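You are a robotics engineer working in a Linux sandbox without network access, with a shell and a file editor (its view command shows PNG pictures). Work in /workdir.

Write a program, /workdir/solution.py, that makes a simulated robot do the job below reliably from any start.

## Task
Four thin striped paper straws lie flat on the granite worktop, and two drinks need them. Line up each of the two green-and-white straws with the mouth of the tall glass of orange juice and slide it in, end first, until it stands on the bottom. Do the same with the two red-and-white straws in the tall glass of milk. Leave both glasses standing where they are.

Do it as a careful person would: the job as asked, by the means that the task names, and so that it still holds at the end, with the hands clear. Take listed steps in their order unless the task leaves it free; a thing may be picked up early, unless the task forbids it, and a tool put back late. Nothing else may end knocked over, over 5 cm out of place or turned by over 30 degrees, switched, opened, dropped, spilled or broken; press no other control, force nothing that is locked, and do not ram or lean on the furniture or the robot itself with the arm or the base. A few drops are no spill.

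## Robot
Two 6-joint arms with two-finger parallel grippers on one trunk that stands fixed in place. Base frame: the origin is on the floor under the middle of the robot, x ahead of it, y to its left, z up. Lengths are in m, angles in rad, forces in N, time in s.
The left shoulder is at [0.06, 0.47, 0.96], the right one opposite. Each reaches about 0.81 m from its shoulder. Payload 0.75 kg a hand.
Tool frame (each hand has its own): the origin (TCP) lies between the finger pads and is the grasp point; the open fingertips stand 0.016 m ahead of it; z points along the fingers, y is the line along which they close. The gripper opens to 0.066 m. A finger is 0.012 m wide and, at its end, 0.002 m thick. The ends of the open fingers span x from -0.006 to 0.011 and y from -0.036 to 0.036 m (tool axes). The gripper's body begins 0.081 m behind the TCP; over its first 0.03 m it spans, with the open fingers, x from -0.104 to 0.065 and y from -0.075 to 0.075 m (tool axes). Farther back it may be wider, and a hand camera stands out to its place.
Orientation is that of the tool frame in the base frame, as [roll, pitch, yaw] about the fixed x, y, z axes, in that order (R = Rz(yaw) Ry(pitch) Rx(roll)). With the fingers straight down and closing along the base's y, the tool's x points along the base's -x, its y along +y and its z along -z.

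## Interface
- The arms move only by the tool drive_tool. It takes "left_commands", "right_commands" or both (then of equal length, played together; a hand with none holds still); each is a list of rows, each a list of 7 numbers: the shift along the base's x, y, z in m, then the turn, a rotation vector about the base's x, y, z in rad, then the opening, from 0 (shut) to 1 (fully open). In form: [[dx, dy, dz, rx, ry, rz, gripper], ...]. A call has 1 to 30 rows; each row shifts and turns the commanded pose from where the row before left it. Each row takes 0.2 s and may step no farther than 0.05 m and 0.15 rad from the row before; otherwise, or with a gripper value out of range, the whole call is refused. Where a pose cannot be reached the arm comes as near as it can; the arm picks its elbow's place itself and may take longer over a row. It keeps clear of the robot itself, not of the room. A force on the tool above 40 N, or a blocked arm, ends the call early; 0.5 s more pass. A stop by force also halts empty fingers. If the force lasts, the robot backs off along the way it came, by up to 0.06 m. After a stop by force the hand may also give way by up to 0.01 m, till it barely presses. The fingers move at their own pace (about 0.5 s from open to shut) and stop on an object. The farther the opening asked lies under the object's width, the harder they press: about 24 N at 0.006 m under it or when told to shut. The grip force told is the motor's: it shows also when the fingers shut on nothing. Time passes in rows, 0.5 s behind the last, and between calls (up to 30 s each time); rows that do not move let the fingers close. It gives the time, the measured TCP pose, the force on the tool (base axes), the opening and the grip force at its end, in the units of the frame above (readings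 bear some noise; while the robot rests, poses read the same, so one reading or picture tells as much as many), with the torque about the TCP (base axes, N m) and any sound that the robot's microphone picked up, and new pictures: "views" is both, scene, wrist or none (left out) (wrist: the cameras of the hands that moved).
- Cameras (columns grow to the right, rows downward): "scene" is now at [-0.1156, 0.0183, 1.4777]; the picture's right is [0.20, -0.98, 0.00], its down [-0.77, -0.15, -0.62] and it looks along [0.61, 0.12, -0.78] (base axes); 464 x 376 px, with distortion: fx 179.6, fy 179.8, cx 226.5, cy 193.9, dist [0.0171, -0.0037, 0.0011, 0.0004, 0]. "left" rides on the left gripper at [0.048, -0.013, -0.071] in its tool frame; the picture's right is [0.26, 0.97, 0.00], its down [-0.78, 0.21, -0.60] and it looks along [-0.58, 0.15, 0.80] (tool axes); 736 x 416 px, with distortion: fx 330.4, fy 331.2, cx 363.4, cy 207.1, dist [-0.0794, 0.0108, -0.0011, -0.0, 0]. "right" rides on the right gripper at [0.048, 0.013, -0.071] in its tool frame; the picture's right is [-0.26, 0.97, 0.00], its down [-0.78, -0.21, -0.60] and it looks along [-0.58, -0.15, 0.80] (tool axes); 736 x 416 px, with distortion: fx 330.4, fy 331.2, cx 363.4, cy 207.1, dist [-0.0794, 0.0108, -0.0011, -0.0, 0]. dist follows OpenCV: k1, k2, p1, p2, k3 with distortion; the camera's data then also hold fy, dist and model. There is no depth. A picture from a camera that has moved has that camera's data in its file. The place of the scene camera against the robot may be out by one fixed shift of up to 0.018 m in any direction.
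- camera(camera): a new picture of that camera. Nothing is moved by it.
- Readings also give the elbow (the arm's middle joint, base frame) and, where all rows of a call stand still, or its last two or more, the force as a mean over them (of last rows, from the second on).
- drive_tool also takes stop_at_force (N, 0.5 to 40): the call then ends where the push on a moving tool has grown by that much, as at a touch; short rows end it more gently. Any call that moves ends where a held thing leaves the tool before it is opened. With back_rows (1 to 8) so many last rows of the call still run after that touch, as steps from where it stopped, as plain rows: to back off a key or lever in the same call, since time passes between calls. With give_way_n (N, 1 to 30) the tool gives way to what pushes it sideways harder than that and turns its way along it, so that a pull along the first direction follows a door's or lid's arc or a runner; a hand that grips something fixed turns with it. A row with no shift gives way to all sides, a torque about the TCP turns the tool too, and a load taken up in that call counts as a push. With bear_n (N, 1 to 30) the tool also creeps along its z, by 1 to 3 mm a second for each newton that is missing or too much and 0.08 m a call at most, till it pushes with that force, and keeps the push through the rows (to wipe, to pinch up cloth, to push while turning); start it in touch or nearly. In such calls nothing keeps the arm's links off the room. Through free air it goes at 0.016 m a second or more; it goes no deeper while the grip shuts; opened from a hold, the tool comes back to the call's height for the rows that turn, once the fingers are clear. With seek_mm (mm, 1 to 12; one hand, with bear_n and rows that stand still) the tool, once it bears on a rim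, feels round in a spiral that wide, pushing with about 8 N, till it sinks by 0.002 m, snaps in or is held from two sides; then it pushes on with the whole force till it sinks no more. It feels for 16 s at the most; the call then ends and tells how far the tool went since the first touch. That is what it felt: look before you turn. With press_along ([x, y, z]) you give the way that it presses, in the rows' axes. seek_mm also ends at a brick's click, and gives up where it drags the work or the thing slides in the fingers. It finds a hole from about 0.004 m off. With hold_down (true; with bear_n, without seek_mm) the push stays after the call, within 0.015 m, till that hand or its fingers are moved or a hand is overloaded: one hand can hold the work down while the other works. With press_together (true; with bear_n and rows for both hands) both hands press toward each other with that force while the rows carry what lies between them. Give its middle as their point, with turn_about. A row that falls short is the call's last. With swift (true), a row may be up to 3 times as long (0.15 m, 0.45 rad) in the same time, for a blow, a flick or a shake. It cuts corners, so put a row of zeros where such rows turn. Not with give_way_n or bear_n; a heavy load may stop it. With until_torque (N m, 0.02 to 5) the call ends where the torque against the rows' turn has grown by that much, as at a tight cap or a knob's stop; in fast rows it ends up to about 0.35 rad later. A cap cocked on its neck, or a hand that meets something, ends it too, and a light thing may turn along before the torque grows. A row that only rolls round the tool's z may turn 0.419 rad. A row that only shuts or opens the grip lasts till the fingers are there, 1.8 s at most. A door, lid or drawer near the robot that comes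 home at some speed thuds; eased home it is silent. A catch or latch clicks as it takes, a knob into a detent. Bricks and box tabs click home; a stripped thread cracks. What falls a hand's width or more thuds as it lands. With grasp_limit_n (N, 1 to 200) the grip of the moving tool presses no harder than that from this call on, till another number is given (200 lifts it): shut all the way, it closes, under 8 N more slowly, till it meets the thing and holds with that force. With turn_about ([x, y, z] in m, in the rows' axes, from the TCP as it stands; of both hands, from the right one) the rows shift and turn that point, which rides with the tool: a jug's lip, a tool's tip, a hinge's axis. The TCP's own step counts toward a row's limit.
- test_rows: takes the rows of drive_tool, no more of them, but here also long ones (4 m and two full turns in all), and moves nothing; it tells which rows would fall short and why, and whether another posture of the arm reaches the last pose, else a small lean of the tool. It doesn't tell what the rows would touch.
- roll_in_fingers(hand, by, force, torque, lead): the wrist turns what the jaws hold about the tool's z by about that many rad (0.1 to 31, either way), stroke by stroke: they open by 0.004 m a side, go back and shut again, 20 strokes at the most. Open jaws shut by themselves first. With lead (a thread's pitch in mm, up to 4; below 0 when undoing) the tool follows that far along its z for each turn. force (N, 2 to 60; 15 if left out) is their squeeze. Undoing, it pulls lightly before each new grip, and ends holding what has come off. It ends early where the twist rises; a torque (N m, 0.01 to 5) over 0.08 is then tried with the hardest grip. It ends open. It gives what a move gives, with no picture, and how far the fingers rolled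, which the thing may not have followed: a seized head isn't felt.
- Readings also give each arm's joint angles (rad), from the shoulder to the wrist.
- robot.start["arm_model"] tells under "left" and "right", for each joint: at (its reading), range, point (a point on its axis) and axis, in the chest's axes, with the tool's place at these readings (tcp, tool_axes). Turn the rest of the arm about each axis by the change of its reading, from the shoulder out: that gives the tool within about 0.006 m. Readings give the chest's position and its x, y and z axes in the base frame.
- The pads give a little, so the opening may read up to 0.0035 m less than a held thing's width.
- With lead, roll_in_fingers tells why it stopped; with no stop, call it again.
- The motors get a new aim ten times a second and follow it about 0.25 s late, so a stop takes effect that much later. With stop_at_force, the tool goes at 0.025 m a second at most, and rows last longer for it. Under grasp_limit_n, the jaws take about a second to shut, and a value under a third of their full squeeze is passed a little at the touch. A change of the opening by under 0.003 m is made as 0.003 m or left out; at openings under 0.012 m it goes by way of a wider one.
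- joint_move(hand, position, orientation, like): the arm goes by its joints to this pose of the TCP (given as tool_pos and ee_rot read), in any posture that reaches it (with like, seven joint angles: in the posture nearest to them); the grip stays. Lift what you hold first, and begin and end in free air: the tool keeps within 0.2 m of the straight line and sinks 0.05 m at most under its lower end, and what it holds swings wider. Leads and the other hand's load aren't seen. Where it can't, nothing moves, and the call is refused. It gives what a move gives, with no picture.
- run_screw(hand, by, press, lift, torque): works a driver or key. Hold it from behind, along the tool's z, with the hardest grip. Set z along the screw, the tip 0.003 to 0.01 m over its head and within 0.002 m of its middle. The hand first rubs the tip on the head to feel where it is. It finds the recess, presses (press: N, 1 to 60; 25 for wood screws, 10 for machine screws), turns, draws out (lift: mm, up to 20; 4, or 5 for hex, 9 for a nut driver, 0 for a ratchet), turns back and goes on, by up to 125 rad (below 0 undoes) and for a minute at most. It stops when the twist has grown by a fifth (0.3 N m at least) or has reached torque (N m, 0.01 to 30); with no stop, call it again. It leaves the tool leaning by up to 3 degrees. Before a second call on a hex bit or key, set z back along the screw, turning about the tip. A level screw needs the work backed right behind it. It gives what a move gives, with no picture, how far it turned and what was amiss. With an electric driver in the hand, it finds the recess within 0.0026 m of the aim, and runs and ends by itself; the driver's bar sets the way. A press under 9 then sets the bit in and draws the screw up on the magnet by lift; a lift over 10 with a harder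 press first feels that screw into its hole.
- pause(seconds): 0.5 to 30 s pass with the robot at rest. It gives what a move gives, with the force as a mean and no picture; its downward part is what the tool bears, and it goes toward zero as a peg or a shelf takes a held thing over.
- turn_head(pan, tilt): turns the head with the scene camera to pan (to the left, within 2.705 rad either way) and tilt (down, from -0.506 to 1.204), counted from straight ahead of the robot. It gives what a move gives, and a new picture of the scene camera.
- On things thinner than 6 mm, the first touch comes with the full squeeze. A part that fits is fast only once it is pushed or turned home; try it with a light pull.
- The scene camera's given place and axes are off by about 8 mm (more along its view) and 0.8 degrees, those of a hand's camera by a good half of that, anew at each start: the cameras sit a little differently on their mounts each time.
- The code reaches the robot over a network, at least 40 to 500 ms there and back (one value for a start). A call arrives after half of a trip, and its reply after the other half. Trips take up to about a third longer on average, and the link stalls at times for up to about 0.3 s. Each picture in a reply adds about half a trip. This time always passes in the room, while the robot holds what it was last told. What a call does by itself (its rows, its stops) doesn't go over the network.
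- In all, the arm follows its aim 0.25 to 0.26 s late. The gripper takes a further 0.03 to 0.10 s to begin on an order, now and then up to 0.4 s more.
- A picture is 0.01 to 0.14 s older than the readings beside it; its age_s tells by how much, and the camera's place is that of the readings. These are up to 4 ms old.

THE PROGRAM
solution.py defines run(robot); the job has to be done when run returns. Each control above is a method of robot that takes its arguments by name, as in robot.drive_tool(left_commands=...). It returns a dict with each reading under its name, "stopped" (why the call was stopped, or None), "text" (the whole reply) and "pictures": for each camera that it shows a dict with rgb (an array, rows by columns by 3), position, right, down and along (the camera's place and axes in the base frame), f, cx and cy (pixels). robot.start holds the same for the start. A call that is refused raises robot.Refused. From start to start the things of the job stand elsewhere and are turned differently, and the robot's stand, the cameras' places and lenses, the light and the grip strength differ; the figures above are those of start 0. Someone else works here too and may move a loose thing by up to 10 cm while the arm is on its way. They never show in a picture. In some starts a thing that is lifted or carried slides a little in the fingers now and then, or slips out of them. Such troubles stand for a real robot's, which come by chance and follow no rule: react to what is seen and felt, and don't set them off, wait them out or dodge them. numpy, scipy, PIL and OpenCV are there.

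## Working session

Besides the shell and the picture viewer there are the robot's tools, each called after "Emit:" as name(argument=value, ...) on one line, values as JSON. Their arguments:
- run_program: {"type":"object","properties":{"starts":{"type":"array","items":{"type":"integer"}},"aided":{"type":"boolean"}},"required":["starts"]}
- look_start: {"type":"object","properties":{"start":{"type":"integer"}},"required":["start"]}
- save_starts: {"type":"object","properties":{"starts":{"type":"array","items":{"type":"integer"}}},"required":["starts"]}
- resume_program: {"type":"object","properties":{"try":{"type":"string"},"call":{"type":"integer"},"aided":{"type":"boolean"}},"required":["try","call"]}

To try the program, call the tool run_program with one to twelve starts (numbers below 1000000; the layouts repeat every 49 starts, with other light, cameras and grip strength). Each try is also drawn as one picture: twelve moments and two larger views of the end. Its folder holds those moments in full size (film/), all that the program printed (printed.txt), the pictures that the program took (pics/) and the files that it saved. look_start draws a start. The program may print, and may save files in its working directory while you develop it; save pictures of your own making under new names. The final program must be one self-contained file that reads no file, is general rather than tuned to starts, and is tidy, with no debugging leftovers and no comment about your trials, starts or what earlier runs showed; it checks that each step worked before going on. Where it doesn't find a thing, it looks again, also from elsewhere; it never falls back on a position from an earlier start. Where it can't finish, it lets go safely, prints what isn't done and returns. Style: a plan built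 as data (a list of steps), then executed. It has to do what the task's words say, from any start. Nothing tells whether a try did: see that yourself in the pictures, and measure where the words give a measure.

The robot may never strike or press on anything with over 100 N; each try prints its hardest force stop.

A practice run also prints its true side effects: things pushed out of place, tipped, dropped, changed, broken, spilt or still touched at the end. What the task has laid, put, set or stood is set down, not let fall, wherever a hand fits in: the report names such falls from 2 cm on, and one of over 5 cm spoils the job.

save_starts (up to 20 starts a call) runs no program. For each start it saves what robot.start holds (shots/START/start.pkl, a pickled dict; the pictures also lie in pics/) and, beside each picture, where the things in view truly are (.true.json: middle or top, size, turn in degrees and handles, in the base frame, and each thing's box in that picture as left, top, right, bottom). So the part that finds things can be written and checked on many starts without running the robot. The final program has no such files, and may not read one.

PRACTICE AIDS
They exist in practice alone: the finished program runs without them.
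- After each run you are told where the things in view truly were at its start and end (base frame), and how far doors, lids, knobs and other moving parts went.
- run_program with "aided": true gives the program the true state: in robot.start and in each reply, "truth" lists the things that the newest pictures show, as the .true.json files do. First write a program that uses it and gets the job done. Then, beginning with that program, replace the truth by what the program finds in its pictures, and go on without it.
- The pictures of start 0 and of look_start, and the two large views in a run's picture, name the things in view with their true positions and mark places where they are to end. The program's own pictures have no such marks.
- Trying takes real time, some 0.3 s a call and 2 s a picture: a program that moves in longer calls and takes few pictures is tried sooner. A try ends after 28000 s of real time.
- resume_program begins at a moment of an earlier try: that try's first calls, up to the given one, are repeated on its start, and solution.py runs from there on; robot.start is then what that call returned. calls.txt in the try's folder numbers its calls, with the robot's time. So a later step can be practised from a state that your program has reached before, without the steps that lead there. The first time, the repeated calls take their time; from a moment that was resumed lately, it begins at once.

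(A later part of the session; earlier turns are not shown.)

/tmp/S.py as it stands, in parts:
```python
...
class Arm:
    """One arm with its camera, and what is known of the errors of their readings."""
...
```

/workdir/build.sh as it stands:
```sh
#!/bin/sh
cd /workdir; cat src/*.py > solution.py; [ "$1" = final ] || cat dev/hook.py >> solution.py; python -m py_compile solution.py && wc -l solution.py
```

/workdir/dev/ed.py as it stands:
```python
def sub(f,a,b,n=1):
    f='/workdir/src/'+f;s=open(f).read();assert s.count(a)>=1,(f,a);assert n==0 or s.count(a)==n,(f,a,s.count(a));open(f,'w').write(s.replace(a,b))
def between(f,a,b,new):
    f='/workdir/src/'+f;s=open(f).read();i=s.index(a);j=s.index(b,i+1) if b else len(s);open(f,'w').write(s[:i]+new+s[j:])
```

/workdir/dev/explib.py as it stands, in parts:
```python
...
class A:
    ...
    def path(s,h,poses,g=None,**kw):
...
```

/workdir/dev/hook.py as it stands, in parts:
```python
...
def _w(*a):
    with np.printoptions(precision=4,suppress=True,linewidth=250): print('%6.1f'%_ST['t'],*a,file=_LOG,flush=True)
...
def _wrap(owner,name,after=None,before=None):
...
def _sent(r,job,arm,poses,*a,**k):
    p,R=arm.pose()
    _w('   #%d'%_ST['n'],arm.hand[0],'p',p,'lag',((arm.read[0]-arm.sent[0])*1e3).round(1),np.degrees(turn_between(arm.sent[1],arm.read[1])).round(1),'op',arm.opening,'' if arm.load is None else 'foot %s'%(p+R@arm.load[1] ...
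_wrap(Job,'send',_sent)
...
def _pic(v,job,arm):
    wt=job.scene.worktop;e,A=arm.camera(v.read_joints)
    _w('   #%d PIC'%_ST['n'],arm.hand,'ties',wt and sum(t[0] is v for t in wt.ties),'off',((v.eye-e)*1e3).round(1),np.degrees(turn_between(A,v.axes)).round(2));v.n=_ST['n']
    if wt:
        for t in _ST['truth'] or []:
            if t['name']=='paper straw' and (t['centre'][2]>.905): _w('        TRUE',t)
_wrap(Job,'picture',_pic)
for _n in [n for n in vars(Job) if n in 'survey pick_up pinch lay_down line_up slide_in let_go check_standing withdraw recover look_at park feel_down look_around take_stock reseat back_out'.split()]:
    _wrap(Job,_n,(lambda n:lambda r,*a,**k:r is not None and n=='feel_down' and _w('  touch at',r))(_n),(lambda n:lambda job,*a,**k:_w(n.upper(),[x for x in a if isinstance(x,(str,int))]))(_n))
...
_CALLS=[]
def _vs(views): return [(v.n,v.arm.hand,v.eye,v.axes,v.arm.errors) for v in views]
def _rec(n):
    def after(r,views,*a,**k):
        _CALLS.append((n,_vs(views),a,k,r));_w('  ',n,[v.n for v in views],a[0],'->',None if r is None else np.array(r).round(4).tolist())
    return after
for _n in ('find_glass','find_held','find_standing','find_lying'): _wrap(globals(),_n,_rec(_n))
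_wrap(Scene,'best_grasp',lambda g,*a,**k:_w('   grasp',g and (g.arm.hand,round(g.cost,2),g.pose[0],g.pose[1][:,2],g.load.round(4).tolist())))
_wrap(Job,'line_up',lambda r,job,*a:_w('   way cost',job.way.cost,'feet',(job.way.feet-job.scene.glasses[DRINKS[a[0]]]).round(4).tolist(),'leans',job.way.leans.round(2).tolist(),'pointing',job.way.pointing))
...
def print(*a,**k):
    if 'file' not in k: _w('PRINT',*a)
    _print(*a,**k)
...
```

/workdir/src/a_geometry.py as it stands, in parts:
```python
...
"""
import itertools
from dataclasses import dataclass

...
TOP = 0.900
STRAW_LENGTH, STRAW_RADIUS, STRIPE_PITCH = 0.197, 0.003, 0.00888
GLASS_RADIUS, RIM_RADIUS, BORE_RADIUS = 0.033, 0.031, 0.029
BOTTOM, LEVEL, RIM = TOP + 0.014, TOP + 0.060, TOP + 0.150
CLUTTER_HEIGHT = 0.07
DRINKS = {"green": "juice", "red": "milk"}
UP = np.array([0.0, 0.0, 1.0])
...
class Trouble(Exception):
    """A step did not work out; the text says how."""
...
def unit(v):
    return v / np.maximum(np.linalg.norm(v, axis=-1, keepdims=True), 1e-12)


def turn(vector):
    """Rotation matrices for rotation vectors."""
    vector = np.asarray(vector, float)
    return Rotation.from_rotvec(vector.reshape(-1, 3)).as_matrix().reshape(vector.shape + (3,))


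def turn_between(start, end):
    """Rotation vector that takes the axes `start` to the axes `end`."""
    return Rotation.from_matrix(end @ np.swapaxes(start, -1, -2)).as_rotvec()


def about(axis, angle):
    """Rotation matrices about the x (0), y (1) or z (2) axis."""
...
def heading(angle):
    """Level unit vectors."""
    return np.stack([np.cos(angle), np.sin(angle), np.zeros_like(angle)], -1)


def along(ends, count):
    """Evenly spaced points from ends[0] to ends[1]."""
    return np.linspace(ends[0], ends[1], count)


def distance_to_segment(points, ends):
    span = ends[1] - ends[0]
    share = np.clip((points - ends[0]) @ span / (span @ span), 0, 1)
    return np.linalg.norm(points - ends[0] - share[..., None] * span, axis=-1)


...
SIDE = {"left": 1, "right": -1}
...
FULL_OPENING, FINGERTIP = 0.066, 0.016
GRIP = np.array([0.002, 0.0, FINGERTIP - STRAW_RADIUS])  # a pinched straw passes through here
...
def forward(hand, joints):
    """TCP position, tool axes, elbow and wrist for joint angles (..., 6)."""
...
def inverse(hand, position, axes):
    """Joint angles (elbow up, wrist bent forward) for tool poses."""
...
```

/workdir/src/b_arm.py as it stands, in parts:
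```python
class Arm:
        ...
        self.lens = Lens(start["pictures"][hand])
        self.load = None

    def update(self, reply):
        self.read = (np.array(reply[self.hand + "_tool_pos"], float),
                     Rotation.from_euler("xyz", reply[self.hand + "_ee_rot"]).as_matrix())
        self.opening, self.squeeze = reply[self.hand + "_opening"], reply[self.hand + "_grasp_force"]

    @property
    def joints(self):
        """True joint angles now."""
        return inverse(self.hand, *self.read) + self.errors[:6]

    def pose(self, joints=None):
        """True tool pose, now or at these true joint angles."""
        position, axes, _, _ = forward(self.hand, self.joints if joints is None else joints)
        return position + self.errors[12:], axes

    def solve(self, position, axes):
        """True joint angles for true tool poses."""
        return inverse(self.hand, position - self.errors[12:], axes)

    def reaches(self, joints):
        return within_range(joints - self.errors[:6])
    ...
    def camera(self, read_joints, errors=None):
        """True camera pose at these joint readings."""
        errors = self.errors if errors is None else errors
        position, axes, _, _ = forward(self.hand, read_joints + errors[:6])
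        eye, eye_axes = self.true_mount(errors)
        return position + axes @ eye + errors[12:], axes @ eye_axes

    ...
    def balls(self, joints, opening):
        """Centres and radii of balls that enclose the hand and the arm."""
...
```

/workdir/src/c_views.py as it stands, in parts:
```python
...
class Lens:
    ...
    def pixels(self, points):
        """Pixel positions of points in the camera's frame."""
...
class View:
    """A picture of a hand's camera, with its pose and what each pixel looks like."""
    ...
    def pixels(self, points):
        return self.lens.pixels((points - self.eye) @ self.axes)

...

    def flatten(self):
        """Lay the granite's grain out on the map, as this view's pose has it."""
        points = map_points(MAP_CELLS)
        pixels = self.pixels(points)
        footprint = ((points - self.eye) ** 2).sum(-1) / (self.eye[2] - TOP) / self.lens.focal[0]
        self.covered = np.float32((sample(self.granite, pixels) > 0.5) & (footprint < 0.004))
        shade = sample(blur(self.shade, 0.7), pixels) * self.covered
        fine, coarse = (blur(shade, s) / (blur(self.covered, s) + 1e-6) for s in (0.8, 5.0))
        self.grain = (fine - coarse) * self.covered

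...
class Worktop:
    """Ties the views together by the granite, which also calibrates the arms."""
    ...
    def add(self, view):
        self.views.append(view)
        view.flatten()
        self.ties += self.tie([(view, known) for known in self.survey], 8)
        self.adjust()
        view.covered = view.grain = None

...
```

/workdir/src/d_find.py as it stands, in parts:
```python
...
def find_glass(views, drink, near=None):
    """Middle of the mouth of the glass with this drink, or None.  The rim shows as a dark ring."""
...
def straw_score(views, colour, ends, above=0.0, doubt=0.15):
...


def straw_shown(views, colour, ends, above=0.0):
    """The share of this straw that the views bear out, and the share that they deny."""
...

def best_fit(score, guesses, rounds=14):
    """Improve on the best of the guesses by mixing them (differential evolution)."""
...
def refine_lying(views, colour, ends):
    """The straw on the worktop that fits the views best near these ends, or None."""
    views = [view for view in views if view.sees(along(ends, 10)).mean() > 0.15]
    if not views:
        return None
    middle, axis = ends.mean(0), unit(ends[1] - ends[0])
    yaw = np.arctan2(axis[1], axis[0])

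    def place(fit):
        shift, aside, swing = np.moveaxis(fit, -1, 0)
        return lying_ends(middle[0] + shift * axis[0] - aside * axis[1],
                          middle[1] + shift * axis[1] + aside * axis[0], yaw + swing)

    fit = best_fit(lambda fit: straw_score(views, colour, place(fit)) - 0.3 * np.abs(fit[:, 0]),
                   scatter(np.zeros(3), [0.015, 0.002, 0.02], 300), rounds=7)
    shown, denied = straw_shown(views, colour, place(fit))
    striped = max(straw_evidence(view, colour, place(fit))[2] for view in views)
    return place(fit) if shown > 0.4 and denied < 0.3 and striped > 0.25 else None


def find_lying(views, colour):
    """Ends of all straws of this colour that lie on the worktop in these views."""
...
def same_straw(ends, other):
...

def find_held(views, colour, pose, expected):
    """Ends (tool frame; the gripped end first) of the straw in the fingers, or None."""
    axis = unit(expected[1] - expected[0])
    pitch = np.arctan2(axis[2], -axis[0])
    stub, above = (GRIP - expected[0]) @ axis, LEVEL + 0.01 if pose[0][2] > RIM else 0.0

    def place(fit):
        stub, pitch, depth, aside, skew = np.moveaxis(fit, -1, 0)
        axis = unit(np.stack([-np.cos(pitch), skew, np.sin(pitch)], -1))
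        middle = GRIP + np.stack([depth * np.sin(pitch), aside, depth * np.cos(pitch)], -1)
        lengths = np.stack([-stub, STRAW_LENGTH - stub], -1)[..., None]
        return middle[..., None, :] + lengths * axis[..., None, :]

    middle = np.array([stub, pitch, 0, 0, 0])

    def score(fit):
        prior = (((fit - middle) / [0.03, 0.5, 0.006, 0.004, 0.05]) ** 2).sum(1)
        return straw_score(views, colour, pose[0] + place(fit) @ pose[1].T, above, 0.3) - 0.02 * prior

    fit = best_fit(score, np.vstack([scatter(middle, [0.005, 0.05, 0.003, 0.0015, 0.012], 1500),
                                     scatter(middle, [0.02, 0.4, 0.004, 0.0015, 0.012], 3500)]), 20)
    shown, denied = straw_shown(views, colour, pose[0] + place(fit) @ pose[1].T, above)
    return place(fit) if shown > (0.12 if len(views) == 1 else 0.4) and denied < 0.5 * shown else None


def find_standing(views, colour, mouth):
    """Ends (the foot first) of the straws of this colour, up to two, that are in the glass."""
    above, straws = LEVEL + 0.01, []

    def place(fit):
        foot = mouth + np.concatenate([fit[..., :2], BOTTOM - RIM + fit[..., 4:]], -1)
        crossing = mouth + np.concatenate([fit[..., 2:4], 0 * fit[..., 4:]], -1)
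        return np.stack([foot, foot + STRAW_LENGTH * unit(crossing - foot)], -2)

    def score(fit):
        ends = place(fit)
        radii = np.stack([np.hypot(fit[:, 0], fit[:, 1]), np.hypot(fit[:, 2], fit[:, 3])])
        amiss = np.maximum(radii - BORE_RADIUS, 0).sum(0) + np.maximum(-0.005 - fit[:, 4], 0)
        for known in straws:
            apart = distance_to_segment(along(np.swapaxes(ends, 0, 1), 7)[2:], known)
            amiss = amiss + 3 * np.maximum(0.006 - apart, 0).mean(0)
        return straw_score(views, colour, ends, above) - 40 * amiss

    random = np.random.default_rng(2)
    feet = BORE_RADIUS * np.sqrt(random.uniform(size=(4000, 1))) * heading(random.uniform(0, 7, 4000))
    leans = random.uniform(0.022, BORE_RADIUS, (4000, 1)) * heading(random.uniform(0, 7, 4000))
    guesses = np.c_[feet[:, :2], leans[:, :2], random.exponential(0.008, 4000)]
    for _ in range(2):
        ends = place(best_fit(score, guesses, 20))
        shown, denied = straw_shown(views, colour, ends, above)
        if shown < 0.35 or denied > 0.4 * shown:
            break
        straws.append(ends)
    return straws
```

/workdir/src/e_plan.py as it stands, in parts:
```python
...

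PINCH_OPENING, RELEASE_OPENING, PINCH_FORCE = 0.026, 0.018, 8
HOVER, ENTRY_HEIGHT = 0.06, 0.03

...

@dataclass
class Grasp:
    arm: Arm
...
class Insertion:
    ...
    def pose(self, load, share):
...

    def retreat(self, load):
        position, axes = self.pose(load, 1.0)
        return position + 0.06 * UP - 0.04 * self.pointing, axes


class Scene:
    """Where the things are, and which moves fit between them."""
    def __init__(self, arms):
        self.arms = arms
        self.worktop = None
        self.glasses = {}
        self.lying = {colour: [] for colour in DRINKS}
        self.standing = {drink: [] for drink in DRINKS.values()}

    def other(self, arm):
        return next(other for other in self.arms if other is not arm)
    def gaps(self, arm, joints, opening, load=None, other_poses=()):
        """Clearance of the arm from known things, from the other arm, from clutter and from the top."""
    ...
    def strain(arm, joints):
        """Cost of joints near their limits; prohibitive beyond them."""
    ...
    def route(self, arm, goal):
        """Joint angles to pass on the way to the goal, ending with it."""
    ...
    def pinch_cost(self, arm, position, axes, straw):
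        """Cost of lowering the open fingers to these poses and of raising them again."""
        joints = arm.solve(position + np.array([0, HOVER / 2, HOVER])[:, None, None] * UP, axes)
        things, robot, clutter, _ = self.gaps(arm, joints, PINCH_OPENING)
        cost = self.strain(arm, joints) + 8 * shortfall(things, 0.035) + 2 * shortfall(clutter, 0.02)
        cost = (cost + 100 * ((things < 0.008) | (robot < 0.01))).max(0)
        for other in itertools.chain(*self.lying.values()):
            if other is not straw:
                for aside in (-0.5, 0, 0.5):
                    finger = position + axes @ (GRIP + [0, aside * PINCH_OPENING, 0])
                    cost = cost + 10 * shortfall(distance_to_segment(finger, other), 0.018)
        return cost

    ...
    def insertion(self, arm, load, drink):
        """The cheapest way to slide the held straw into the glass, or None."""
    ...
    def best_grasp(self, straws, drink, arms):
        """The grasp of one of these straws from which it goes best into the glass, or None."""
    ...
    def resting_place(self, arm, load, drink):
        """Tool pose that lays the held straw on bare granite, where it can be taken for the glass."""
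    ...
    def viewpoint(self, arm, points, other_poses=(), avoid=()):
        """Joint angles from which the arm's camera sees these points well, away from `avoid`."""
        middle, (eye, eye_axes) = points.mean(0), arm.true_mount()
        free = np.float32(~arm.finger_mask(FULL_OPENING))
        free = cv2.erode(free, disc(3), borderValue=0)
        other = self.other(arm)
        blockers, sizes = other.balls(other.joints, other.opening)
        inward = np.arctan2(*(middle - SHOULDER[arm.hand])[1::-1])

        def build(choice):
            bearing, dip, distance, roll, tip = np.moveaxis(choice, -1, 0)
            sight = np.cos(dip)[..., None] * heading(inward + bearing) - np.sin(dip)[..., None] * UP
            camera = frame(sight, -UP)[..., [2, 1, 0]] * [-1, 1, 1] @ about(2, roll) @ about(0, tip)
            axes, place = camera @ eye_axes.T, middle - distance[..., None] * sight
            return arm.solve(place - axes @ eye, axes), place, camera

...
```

View /tmp/o.png

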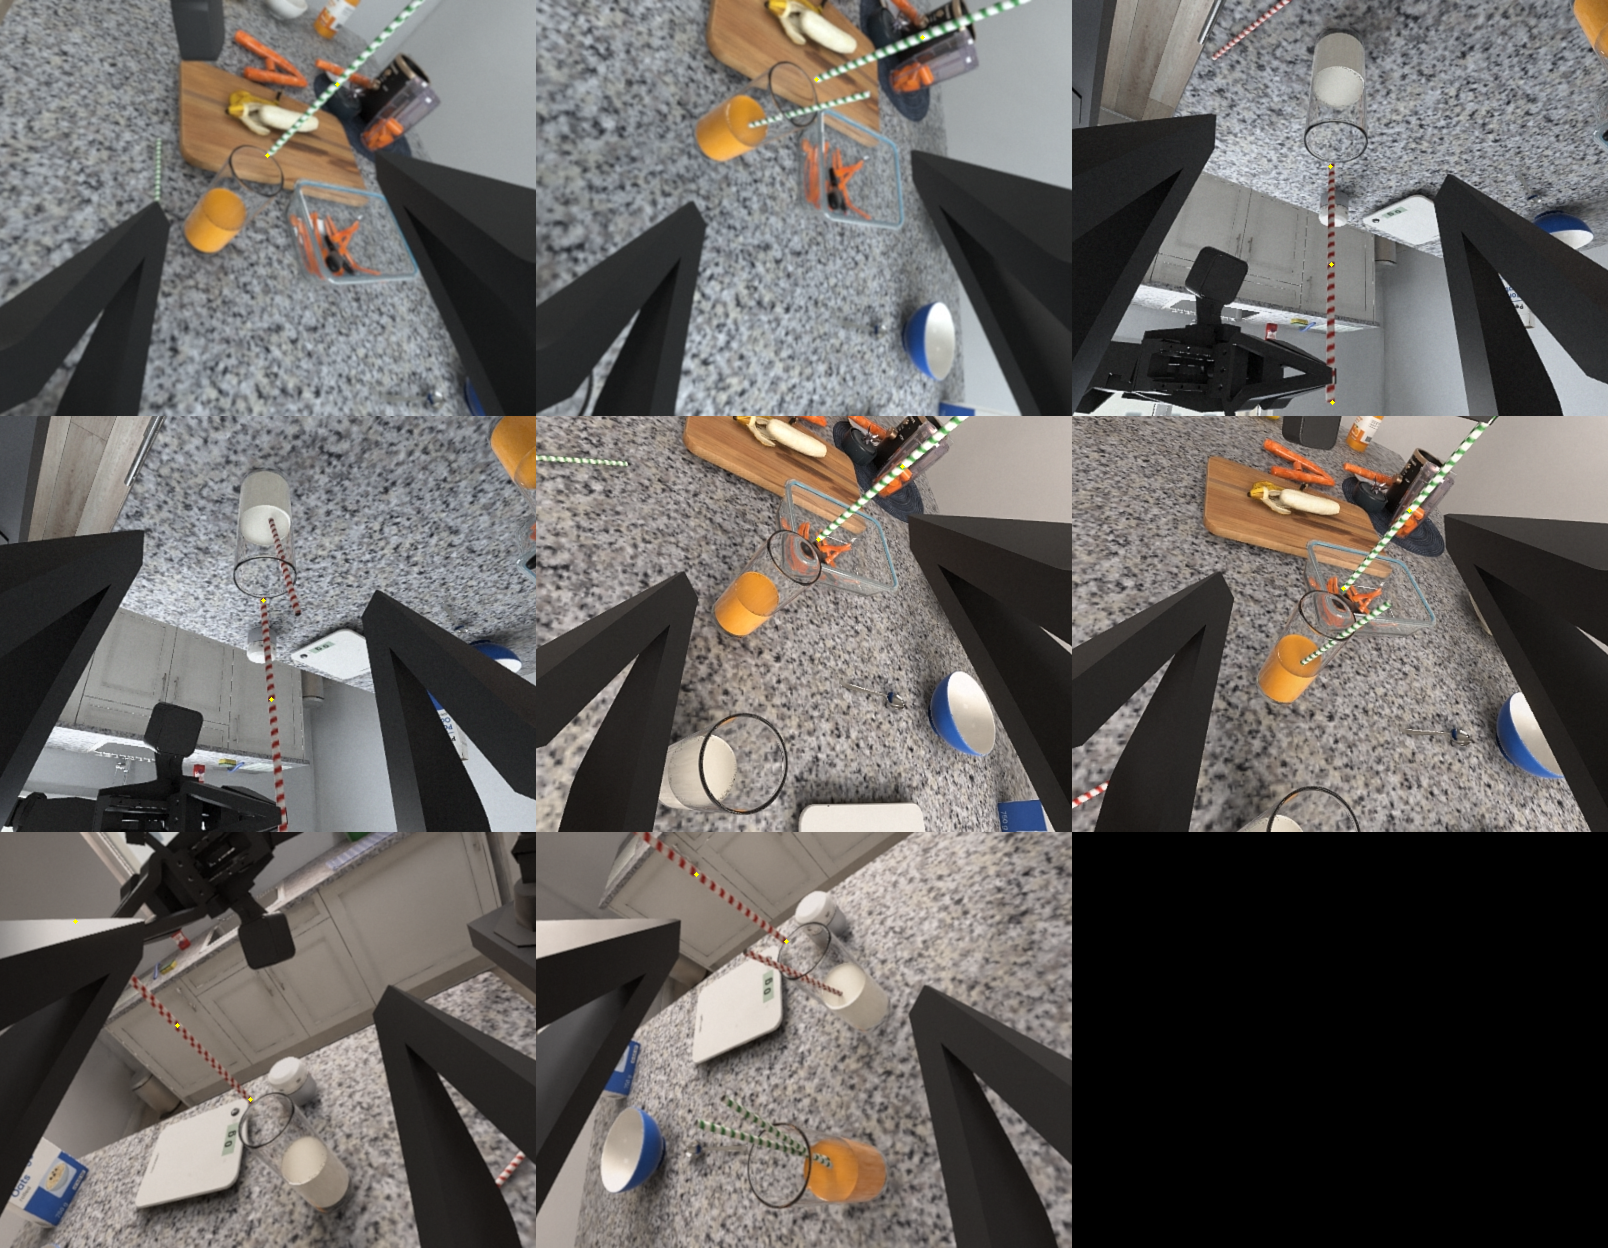

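```bash
cd /workdir/dev; python - <<'EOF'
from ed import *
sub('a_geometry.py','import itertools\n','import copy\nimport itertools\n')
sub('c_views.py','''    def flatten(self):''','''    def without(self, straw):
        """This view with a known straw blanked out."""
        view, points = copy.copy(self), along(straw, 100)
        view.clear = self.clear.copy()
        radii = 1.5 + self.lens.focal[0] * STRAW_RADIUS / np.linalg.norm(points - self.eye, axis=1)
        for pixel, radius in zip(self.pixels(points), radii):
            cv2.circle(view.clear, np.round(pixel).astype(int).tolist(), round(radius), 0.0, -1)
        return view

    def flatten(self):''')
sub('d_find.py','def find_held(views, colour, pose, expected):','def find_held(views, colour, pose, expected, above=0.0):')
sub('d_find.py','''    stub, above = (GRIP - expected[0]) @ axis, LEVEL + 0.01 if pose[0][2] > RIM else 0.0
''','''    stub = (GRIP - expected[0]) @ axis
''')
sub('d_find.py','shown > (0.12 if len(views) == 1 else 0.4) and','shown > 0.35 and')
sub('d_find.py','''    return place(fit) if shown > 0.4 and denied < 0.3 and striped > 0.25 else None''','''    return place(fit) if shown > 0.3 and denied < 0.45 * shown and striped > 0.35 * shown else None''')
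between('d_find.py','def find_standing',None,'''def find_standing(views, colour, mouth, most):
    """Ends (the foot first) of up to `most` straws of this colour that stand in the glass."""
    def place(fit):
        foot = mouth + np.concatenate([fit[..., :2], BOTTOM - RIM + fit[..., 4:]], -1)
        crossing = mouth + np.concatenate([fit[..., 2:4], 0 * fit[..., 4:]], -1)
        return np.stack([foot, foot + STRAW_LENGTH * unit(crossing - foot)], -2)

    def score(fit):
        radii = np.stack([np.hypot(fit[:, 0], fit[:, 1]), np.hypot(fit[:, 2], fit[:, 3])])
        amiss = np.maximum(radii - BORE_RADIUS, 0).sum(0) + np.maximum(-0.005 - fit[:, 4], 0)
        return straw_score(views, colour, place(fit), OVER_DRINK, 0.3) - 40 * amiss - np.abs(fit[:, 4])

    random = np.random.default_rng(2)
    feet = BORE_RADIUS * np.sqrt(random.uniform(size=(5000, 1))) * heading(random.uniform(0, 7, 5000))
    leans = random.uniform(0.022, BORE_RADIUS, (5000, 1)) * heading(random.uniform(0, 7, 5000))
    guesses = np.c_[feet[:, :2], leans[:, :2], random.exponential(0.005, 5000)]
    straws = []
    for _ in range(most):
        ends = place(best_fit(score, guesses, 20))
        shown, denied = straw_shown(views, colour, ends, OVER_DRINK)
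        if shown < 0.3 or denied > 0.4 * shown or ends[0, 2] > BOTTOM + 0.02:
            break
        straws.append(ends)
        views = [view.without(ends) for view in views]
    return straws
''')
sub('a_geometry.py','BOTTOM, LEVEL, RIM = TOP + 0.014, TOP + 0.060, TOP + 0.150','BOTTOM, LEVEL, OVER_DRINK, RIM = TOP + 0.014, TOP + 0.060, TOP + 0.070, TOP + 0.150')

sub('e_plan.py','''PINCH_OPENING, RELEASE_OPENING, PINCH_FORCE = 0.026, 0.018, 8
''','''LOOK_OPENING, PINCH_OPENING, RELEASE_OPENING = 0.036, 0.026, 0.018
''')
sub('e_plan.py','''@dataclass
class Grasp:''','''def approach(axes):
    """The direction nearest to straight up along which a straw stays midway between the fingers."""
    return unit(UP - axes[..., 2:, 1] * axes[..., 1])


@dataclass
class Grasp:''')
sub('e_plan.py','''        self.standing = {drink: [] for drink in DRINKS.values()}
''','''        self.standing = {drink: [] for drink in DRINKS.values()}
        self.failed_pinches = []
''')
between('e_plan.py','        joints = arm.solve(position + np.array([0, HOVER / 2','        cost = self.strain(arm, joints) + 8','''        back = HOVER * approach(axes)
        joints = arm.solve(position + np.array([0 * back, back / 2, back, 0 * back + HOVER * UP]), axes)
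        things, robot, clutter, _ = self.gaps(arm, joints, PINCH_OPENING)
''')
sub('e_plan.py','''        for other in itertools.chain(*self.lying.values()):
            if other is not straw:
''','''        for failed in self.failed_pinches:
            cost = cost + 3 * (np.linalg.norm(position - failed, axis=-1) < 0.02)
        for other in itertools.chain(*self.lying.values()):
            if other is not straw:
''')
sub('e_plan.py','''        blockers, sizes = other.balls(other.joints, other.opening)
''','''        blockers, sizes = (np.concatenate(part) for part in zip(
            *(other.balls(joints, other.opening) for joints in [other.joints, *other_poses[:1]])))
''')
EOF
cat > ../src/f_job.py <<'EOF'


# ---------------------------------------------------------------- doing the job

# Joint readings of the left arm; the right one mirrors them.
PARK = np.array([0.19, -0.52, 1.57, 0.0, 2.05, 0.19])
SURVEY = np.array([[-0.40, -0.37, 1.50, 0, 1.96, -0.35], [-0.82, 0.29, 0.81, 0, 1.89, 0.10],
                   [-0.74, 0.35, 0.65, 0, 1.74, -1.70], [-0.27, -0.17, 1.36, 0, 1.31, 2.70],
                   [-0.70, 0.39, 0.63, 0, 1.27, 2.40]])
# A firm grip flattens a paper straw, and a force limit acts too late on so thin a thing.
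# So the fingers are sent to just under its width, again and again till they press lightly.
NEAR_OPENING = 0.012
PINCH_WIDTHS = [0.0056, 0.0055] + [0.0054] * 6 + [0.0053] * 6 + [0.0052] * 4
HOLDING_FORCE, FAINT_FORCE = 0.9, 0.4
ATTEMPTS = 7


def mirrored(joints, arm):
    side = SIDE[arm.hand]
    return joints * [side, 1, 1, side, 1, side]


def glass_outline(mouth, radius=GLASS_RADIUS):
    ring = radius * heading(np.arange(6) * np.pi / 3)
    return np.concatenate([mouth + ring, mouth + ring[::2] + (BOTTOM + 0.02 - RIM) * UP])


class Job:
    """The steps of the plan, and the moves and looks that they are made of."""

    def __init__(self, robot):
        self.robot = robot
        self.arms = [Arm(hand, robot.start) for hand in SIDE]
        self.scene = Scene(self.arms)
        self.worker, self.watcher = self.arms
        self.load_colour = None
        self.way = None
        self.trail = []  # the poses passed on the way down into a glass
        self.used_eyes = []  # where the present stage has looked from
        self.swings = itertools.cycle([0.0, 0.2, -0.2])
        self.counted = dict.fromkeys(DRINKS, 0)

    # -- moves

    def send(self, arm, poses, opening=None):
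        """Command these tool poses (as the arm reads them), one after the other."""
        arm.asked_opening = arm.asked_opening if opening is None else opening
        grip = float(min(arm.asked_opening / FULL_OPENING, 1.0))
        rows = []
        for (start, start_axes), (position, axes) in zip([arm.sent, *poses], poses):
            shift, spin = position - start, turn_between(start_axes, axes)
            count = int(max(np.linalg.norm(shift) / 0.04, np.linalg.norm(spin) / 0.13)) + 1
            rows += [(np.r_[shift, spin] / count).tolist() + [grip]] * count
        for first in range(0, len(rows), 30):
            part = rows[first:first + 30]
            try:
                reply = self.robot.drive_tool(**{arm.hand + "_commands": part})
            except self.robot.Refused as refusal:
                raise Trouble("a move was refused: %s" % refusal) from refusal
            for each in self.arms:
                each.update(reply)
            if reply["stopped"] or "out of reach" in reply["text"]:
                arm.sent = arm.read
                raise Trouble("the %s arm stopped: %s" % (arm.hand, reply["stopped"] or "out of reach"))
            for row in part:
                arm.sent = arm.sent[0] + row[:3], turn(row[3:6]) @ arm.sent[1]

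    def grip(self, arm, opening):
        self.send(arm, [arm.sent], opening)

    def sweep(self, arm, nodes, opening=None):
        """Move evenly through these joint readings."""
        poses, last = [], inverse(arm.hand, *arm.sent)
        for node in nodes:
            positions, axes, _, _ = forward(arm.hand, along([last, node], 41))
            length = np.linalg.norm(np.diff(positions, axis=0), axis=1).max() * 40
            angle = np.linalg.norm(turn_between(axes[:-1], axes[1:]), axis=1).max() * 40
            count = int(max(length / 0.039, angle / 0.128, np.abs(node - last).max() / 0.2)) + 1
            poses += zip(*forward(arm.hand, along([last, node], count + 1)[1:])[:2])
            last = node
        self.send(arm, poses, opening)

    def travel(self, arm, joints, opening=None):
        """Go to these true joint angles by a free way."""
        arm.asked_opening = arm.asked_opening if opening is None else opening
        self.sweep(arm, self.scene.route(arm, joints) - arm.errors[:6])

    def park(self, arm):
        joints = mirrored(PARK, arm) + arm.errors[:6]
        if np.abs(arm.joints - joints).max() > 0.2:
            self.travel(arm, joints, FULL_OPENING if arm.load is None else None)

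    def nudge(self, arm, position, axes):
        """Move the command by what the tool lacks to this true pose, which makes up for its sag."""
        wanted = forward(arm.hand, arm.solve(position, axes) - arm.errors[:6])
        lead = np.clip(arm.sent[0] - arm.read[0], -0.03, 0.03)
        twist = np.clip(turn_between(arm.read[1], arm.sent[1]), -0.08, 0.08)
        self.send(arm, [(wanted[0] + lead, turn(twist) @ wanted[1])])

    def settle(self, arm, position, axes, tries=3):
        """Nudge until the fingertips, or the free end of a held straw, are where they belong."""
        point = GRIP if arm.load is None else arm.load[1]
        for _ in range(tries):
            now, now_axes = arm.pose()
            miss = position + axes @ point - now - now_axes @ point
            if np.hypot(*miss[:2]) < 0.002 and abs(miss[2]) < 0.008:
                break
            self.nudge(arm, position, axes)

    def rise(self, arm, height):
        position, axes = arm.pose()
        self.nudge(arm, position + height * UP, axes)

    def feel_down(self, arm, position, axes):
        """Lower the tool till it bears on something or is past this pose; take the load off again.

        Gives the height over the pose at which it stopped.
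        """
        free_lag = arm.read[0][2] - arm.sent[0][2]
        for _ in range(16):
            height = arm.pose()[0][2] - position[2]
            self.nudge(arm, position + (height - 0.004) * UP, axes)
            height = arm.pose()[0][2] - position[2]
            pressed = arm.read[0][2] - arm.sent[0][2] - free_lag
            if pressed > (0.003 if height < 0.005 else 0.009) or height < -0.005:
                self.send(arm, [(arm.sent[0] + (max(pressed, 0) + 0.001) * UP, arm.sent[1])])
                return height
            free_lag += min(pressed, 0)
        raise Trouble("the %s hand does not come down" % arm.hand)

    def lower_to_top(self, arm, position, axes):
        self.settle(arm, position + 0.012 * approach(axes), axes)
        if self.feel_down(arm, position, axes) > 0.01:
            raise Trouble("the fingers met something over the worktop")

    def close_on_straw(self, arm):
        for width in PINCH_WIDTHS:
            self.grip(arm, width)
            if arm.squeeze > HOLDING_FORCE and arm.opening < 2 * STRAW_RADIUS:
                return
            self.grip(arm, NEAR_OPENING)
        raise Trouble("the fingers missed the straw")

    # -- looks

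    def picture(self, arm):
        picture = self.robot.camera(camera=arm.hand)["pictures"][arm.hand]
        view = View(arm, picture, self.scene.other(arm))
        if self.scene.worktop:
            self.scene.worktop.add(view)
        return view

    def look_at(self, arm, points, other_poses=()):
        """A picture of these points, from a place that this stage has not used yet."""
        self.travel(arm, self.scene.viewpoint(arm, points, other_poses, self.used_eyes), FULL_OPENING)
        view = self.picture(arm)
        self.used_eyes = self.used_eyes[-2:] + [view.eye]
        return view

    def look_around(self):
        """Pictures of the whole worktop from both hands, from other places each time."""
        views, shift = [], next(self.swings) * np.array([1, -0.3, 0, 0, 0, -1])
        for arm in self.arms:
            self.park(self.scene.other(arm))
            for joints in SURVEY + shift:
                self.travel(arm, mirrored(joints, arm) + arm.errors[:6], FULL_OPENING)
                views.append(self.picture(arm))
        return views

    def note_lying(self, views, colour):
        """Bring the list of lying straws up to date with these views."""
        straws = []
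        for straw in self.scene.lying[colour]:
            refined = refine_lying(views, colour, straw)
            if refined is not None or straw_shown(views, colour, straw)[1] < 0.25:
                straws.append(straw if refined is None else refined)
        self.scene.lying[colour] = []
        for straw in straws + find_lying(views, colour):
            if not any(same_straw(straw, known) for known in self.scene.lying[colour]):
                self.scene.lying[colour].append(straw)

    def note_glass(self, views, drink):
        """Bring a glass's place up to date; gives how far it has shifted, or None if it is not seen."""
        mouth = find_glass(views, drink, self.scene.glasses[drink])
        if mouth is None:
            return None
        shift, self.scene.glasses[drink] = mouth - self.scene.glasses[drink], mouth
        self.scene.standing[drink] = [ends + shift for ends in self.scene.standing[drink]]
        return shift

    def note_standing(self, views, colour):
        drink, most = DRINKS[colour], 2 - len(self.scene.lying[colour])
        straws = find_standing(views, colour, self.scene.glasses[drink], most)
        self.counted[colour] = len(straws)
        # Straws that were put in but are not seen now are still kept clear of.
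        unseen = self.scene.standing[drink] if len(straws) < most else []
        self.scene.standing[drink] = straws + unseen[:2]

    def held_straw(self):
        position, axes = self.worker.pose()
        return position + self.worker.load @ axes.T

    def find_load(self, seen, above=0.0):
        """The straw in the worker's fingers, by the watcher's view and the worker's own, or None."""
        views = [seen, self.picture(self.worker)]
        return find_held(views, self.load_colour, self.worker.pose(), self.worker.load, above)

    def measure_load(self, seen):
        """Bring the straw's place in the fingers up to date; gives how far it has shifted."""
        load = self.find_load(seen, OVER_DRINK)
        if load is None:
            raise Trouble("the straw is not seen in the fingers")
        shift, self.worker.load = np.abs(load - self.worker.load).max(), load
        return shift

    def holds_straw(self):
        """Tell by the squeeze or, where that is too faint, by a look."""
        arm = self.worker
        if arm.load is not None and arm.squeeze < FAINT_FORCE:
            arm.load = self.find_load(self.look_at(self.watcher, along(self.held_straw(), 9)))
        return arm.load is not None

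    def sight_straw(self, grasp, position, axes, straw):
        """Correct a grasp's pose, and the straw's ends, by a picture from close over them."""
        view = self.picture(grasp.arm)
        seen = refine_lying([view], self.load_colour, straw)
        if seen is None or distance_to_segment(along(seen, 9)[1:-1], straw).max() > 0.008:
            self.note_lying([view], self.load_colour)
            raise Trouble("the straw is not where it was")
        swing = about(2, np.cross(unit(straw[1] - straw[0]), unit(seen[1] - seen[0]))[2])
        return seen[0] + swing @ (position - straw[0]), swing @ axes, seen

    # -- steps

    def unfold(self):
        for arm in self.arms:
            park = mirrored(PARK, arm)
            self.sweep(arm, [np.r_[arm.joints[0], park[1:5], arm.joints[5]], park], FULL_OPENING)

    def survey(self):
        self.scene.worktop = None
        views = self.look_around()
        self.scene.worktop = Worktop(self.arms, views)
        glasses = {drink: find_glass(views, drink) for drink in DRINKS.values()}
        if any(mouth is None for mouth in glasses.values()):
            raise Trouble("a glass was not found")
        self.scene.glasses = glasses
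        self.scene.lying = {colour: find_lying(views, colour) for colour in DRINKS}

    def inspect_glass(self, colour):
        mouth = self.scene.glasses[DRINKS[colour]]
        points = np.r_[glass_outline(mouth), glass_outline(mouth + 0.06 * UP, 0.05)[:6]]
        views = [self.look_at(arm, points) for arm in self.arms]
        self.note_glass(views, DRINKS[colour])
        self.note_standing(views, colour)

    def take_stock(self, colour):
        """Search for a straw that is neither lying, nor held, nor standing where it was seen."""
        def missing():
            return 2 - len(self.scene.lying[colour]) - self.counted[colour] - (self.worker.load is not None)

        if missing() > 0 and self.worker.load is None:
            self.inspect_glass(colour)
            if missing() > 0:
                views = self.look_around()
                for each, drink in DRINKS.items():
                    self.note_glass(views, drink)
                    self.note_lying(views, each)

    def pick_up(self, colour):
        if self.worker.load is not None:
            return
        scene, straws = self.scene, self.scene.lying[colour]
        if not straws:
            raise Trouble("no %s straw was found on the worktop" % colour)
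        self.withdraw()
        grasp = scene.best_grasp(straws, DRINKS[colour], self.arms)
        if grasp is not None:
            self.pinch(grasp, colour)
            return
        grasps = [grasp for arm in self.arms for straw in straws
                  for grasp in scene.grasps(arm, straw, (0.03, 0.06, 0.09))]
        if not grasps:
            raise Trouble("no %s straw is within reach" % colour)
        self.pinch(min(grasps, key=lambda grasp: grasp.cost), colour)
        self.lay_down()
        raise Trouble("the straw first had to be laid within better reach")

    def pinch(self, grasp, colour):
        arm, scene = grasp.arm, self.scene
        self.worker, self.watcher, self.load_colour = arm, scene.other(arm), colour
        (position, axes), straw = grasp.pose, grasp.straw
        scene.failed_pinches.append(position)
        self.travel(arm, arm.solve(position + HOVER * approach(axes), axes), LOOK_OPENING)
        for height, opening in ((HOVER, LOOK_OPENING), (0.025, PINCH_OPENING)):
            arm.asked_opening = opening
            self.settle(arm, position + height * approach(axes), axes, 2)
            position, axes, straw = self.sight_straw(grasp, position, axes, straw)
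        self.lower_to_top(arm, position, axes)
        self.grip(arm, NEAR_OPENING)
        if abs(axes[2, 1]) > 0.1:
            self.feel_down(arm, position, axes)  # Closing has lifted the lower one of leaning fingers.
        self.close_on_straw(arm)
        arm.load = grasp.load
        scene.lying[colour] = [each for each in scene.lying[colour] if each is not grasp.straw]
        self.rise(arm, HOVER + 0.02)
        if not self.holds_straw():
            raise Trouble("the straw did not come up with the fingers")
        scene.failed_pinches.pop()

    def lay_down(self):
        arm, colour = self.worker, self.load_colour
        self.park(self.watcher)
        position, axes = self.scene.resting_place(arm, arm.load, DRINKS[colour])
        self.travel(arm, arm.solve(position + HOVER * UP, axes))
        self.settle(arm, position + 0.03 * UP, axes)
        self.lower_to_top(arm, position, axes)
        self.scene.lying[colour].append(position + arm.load @ axes.T)
        self.grip(arm, LOOK_OPENING)
        arm.load = None
        self.rise(arm, HOVER + 0.02)
        self.note_lying([self.picture(arm)], colour)

    def line_up(self, colour):
        arm, scene, drink = self.worker, self.scene, DRINKS[colour]
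        self.park(self.watcher)
        way = self.way = scene.insertion(arm, arm.load, drink)
        if way is None:
            self.lay_down()
            raise Trouble("the straw does not go in as it was held")
        self.travel(arm, arm.solve(*way.pose(arm.load, 0.0)))
        self.settle(arm, *way.pose(arm.load, 0.0))
        points = np.r_[glass_outline(scene.glasses[drink]), along(self.held_straw(), 7)[2:],
                       way.feet[1] + np.outer([0.08, 0.11, 0.14], unit(way.leans[1]))]
        ahead = [arm.solve(*way.pose(arm.load, 1.0)), arm.solve(*way.retreat(arm.load))]
        seen = self.look_at(self.watcher, points, ahead)
        shift, slip = self.note_glass([seen], drink), self.measure_load(seen)
        if shift is None:
            self.note_glass([self.look_at(self.watcher, glass_outline(scene.glasses[drink], 0.12))], drink)
        if shift is None or np.linalg.norm(shift) > 0.01:
            raise Trouble("the glass of %s is not where it was" % drink)
        if slip > 0.02:
            raise Trouble("the straw has shifted in the fingers")
        way.feet += shift
        self.settle(arm, *way.pose(arm.load, 0.0))

    def descend(self, shares):
        for share in shares:
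            self.trail.append(self.worker.pose())
            self.settle(self.worker, *self.way.pose(self.worker.load, share), 2)

    def foot_in_glass(self, drink):
        return np.linalg.norm((self.held_straw()[1] - self.scene.glasses[drink])[:2]) < BORE_RADIUS + 0.002

    def enter(self, colour):
        self.descend((0.1, 0.25))
        seen = self.picture(self.watcher)
        shift, slip = self.note_glass([seen], DRINKS[colour]), self.measure_load(seen)
        if slip > 0.02 or (shift is not None and np.linalg.norm(shift) > 0.01):
            raise Trouble("the straw or the glass has shifted")
        if not self.foot_in_glass(DRINKS[colour]):
            raise Trouble("the straw has missed the mouth")

    def slide_down(self, colour):
        arm = self.worker
        self.descend((0.45, 0.65, 0.82, 0.93))
        self.feel_down(arm, *self.way.pose(arm.load, 1.0))
        self.measure_load(self.picture(self.watcher))
        if self.held_straw()[1, 2] > BOTTOM + 0.008:
            raise Trouble("the straw stopped short of the bottom")

    def let_go(self, colour):
        arm = self.worker
        self.scene.standing[DRINKS[colour]].append(self.held_straw()[::-1])
        position, axes = arm.pose()
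        self.send(arm, [arm.sent] * 3, RELEASE_OPENING)
        arm.load, self.trail = None, []
        self.nudge(arm, position + self.way.withdrawal, axes)
        self.grip(arm, FULL_OPENING)

    def check_standing(self, colour, count):
        self.note_standing([self.picture(arm) for arm in self.arms], colour)
        if self.counted[colour] < count:
            raise Trouble("the straw is not seen standing in the glass")

    def withdraw(self):
        for arm in (self.worker, self.watcher):
            self.park(arm)

    # -- after trouble

    def recover(self):
        """Bring the working hand back into free air, and find out whether it has its straw."""
        arm = self.worker
        while self.trail:
            self.settle(arm, *self.trail.pop(), 1 if self.trail else 3)
        if arm.pose()[0][2] < TOP + HOVER:
            if arm.load is None:
                self.grip(arm, PINCH_OPENING)
            self.rise(arm, HOVER + 0.02)
        self.holds_straw()

    def give_up(self):
        if self.worker.load is not None:
            self.lay_down()

    def attempt(self, name, action, *arguments):
        """Do one step; tells whether it worked."""
        try:
            getattr(self, action)(*arguments)
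        except Trouble as trouble:
            print("%s: %s" % (name, trouble))
            return False
        return True

    def carry_out(self, stage):
        """Do a stage's steps, from the first one again after trouble; tells whether it is done."""
        self.used_eyes = []
        for _ in range(ATTEMPTS):
            for step in stage.steps:
                if not self.attempt(stage.name, *step):
                    break
                if step is stage.steps[-1] or (stage.count and self.counted[stage.colour] >= stage.count):
                    return True
            self.attempt(stage.name, "recover")
        self.attempt(stage.name, "give_up")
        return False


@dataclass
class Stage:
    """Steps to be done in order; they end early once `count` straws of `colour` stand in their glass."""
    name: str
    steps: list
    colour: str = None
    count: int = 0


def build_plan():
    def straw_steps(colour, count):
        actions = ("take_stock", "pick_up", "line_up", "enter", "slide_down", "let_go")
        return [(action, colour) for action in actions] + [("check_standing", colour, count)]

    plan = [Stage("raise the hands", [("unfold",)]), Stage("survey the worktop", [("survey",)])]
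    plan += [Stage("stand %s straw %d in the %s" % (colour, count, drink),
                   straw_steps(colour, count), colour, count)
             for colour, drink in DRINKS.items() for count in (1, 2)]
    plan += [Stage("see both %s straws in the %s" % (colour, drink),
                   [("inspect_glass", colour)] + straw_steps(colour, 2), colour, 2)
             for colour, drink in DRINKS.items()]
    return plan + [Stage("take the hands clear", [("withdraw",)])]


def run(robot):
    job = Job(robot)
    for stage in build_plan():
        if (stage.count and not job.scene.glasses) or not job.carry_out(stage):
            print("not done:", stage.name)
EOF
python - <<'EOF'
from ed import *
sub('e_plan.py','''    def retreat(self, load):
        position, axes = self.pose(load, 1.0)
        return position + 0.06 * UP - 0.04 * self.pointing, axes
''','''    @property
    def withdrawal(self):
        return 0.06 * UP - 0.04 * self.pointing

    def retreat(self, load):
        position, axes = self.pose(load, 1.0)
        return position + self.withdrawal, axes
''')
sub('f_job.py','''        mouth = self.scene.glasses[DRINKS[colour]]
        points = np.r_[glass_outline(mouth), glass''','''        if self.worker.load is not None:
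            return
        mouth = self.scene.glasses[DRINKS[colour]]
        points = np.r_[glass_outline(mouth), glass''')
sub('../dev/hook.py',"'survey pick_up pinch lay_down line_up slide_in let_go check_standing withdraw recover look_at park feel_down look_around take_stock reseat back_out'","'survey pick_up pinch lay_down line_up enter slide_down let_go check_standing withdraw recover look_at park feel_down look_around inspect_glass give_up close_on_straw'")
sub('../dev/hook.py',"'op',arm.opening,","'op %.1f/%.1f/%.1f'%(arm.asked_opening*1e3,arm.opening*1e3,arm.squeeze),")
sub('../dev/hook.py',"'find_standing','find_lying'): _wrap(globals(),_n,_rec(_n))","'find_standing','find_lying'): _wrap(globals(),_n,_rec(_n))\n_wrap(Job,'sight_straw',lambda r,job,g,p,R,s:(_w('   sight',((r[2]-s)*1e3).round(1).tolist(),'shift',((r[0]-p)*1e3).round(1)),_CALLS.append(('sight',_vs(job.scene.worktop.views[-1:]),(job.load_colour,s),{},r[2]))))")
sub('../dev/hook.py',"v.n=_ST['n']","v.n=_ST['n'];_CALLS.append(('pic',_vs([v]),(),{},None))")
EOF
cd ..; ./build.sh; python - <<'EOF'
import sys;sys.path.insert(0,'/workdir/dev')
from load import *
for sw in (0,.2,-.2): print(forward('left',SURVEY+sw*np.array([1,-.3,0,0,0,-1]))[0].round(2).tolist())
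EOF
```

```text
1500 solution.py
[[0.27, 0.38, 1.19], [0.36, 0.15, 1.17], [0.42, 0.14, 1.2], [0.45, 0.36, 1.22], [0.5, 0.1, 1.24]]
[[0.27, 0.43, 1.2], [0.41, 0.22, 1.19], [0.47, 0.23, 1.23], [0.45, 0.44, 1.24], [0.55, 0.2, 1.27]]
[[0.26, 0.33, 1.18], [0.3, 0.08, 1.14], [0.36, 0.06, 1.17], [0.44, 0.28, 1.19], [0.43, 0.01, 1.21]]
```

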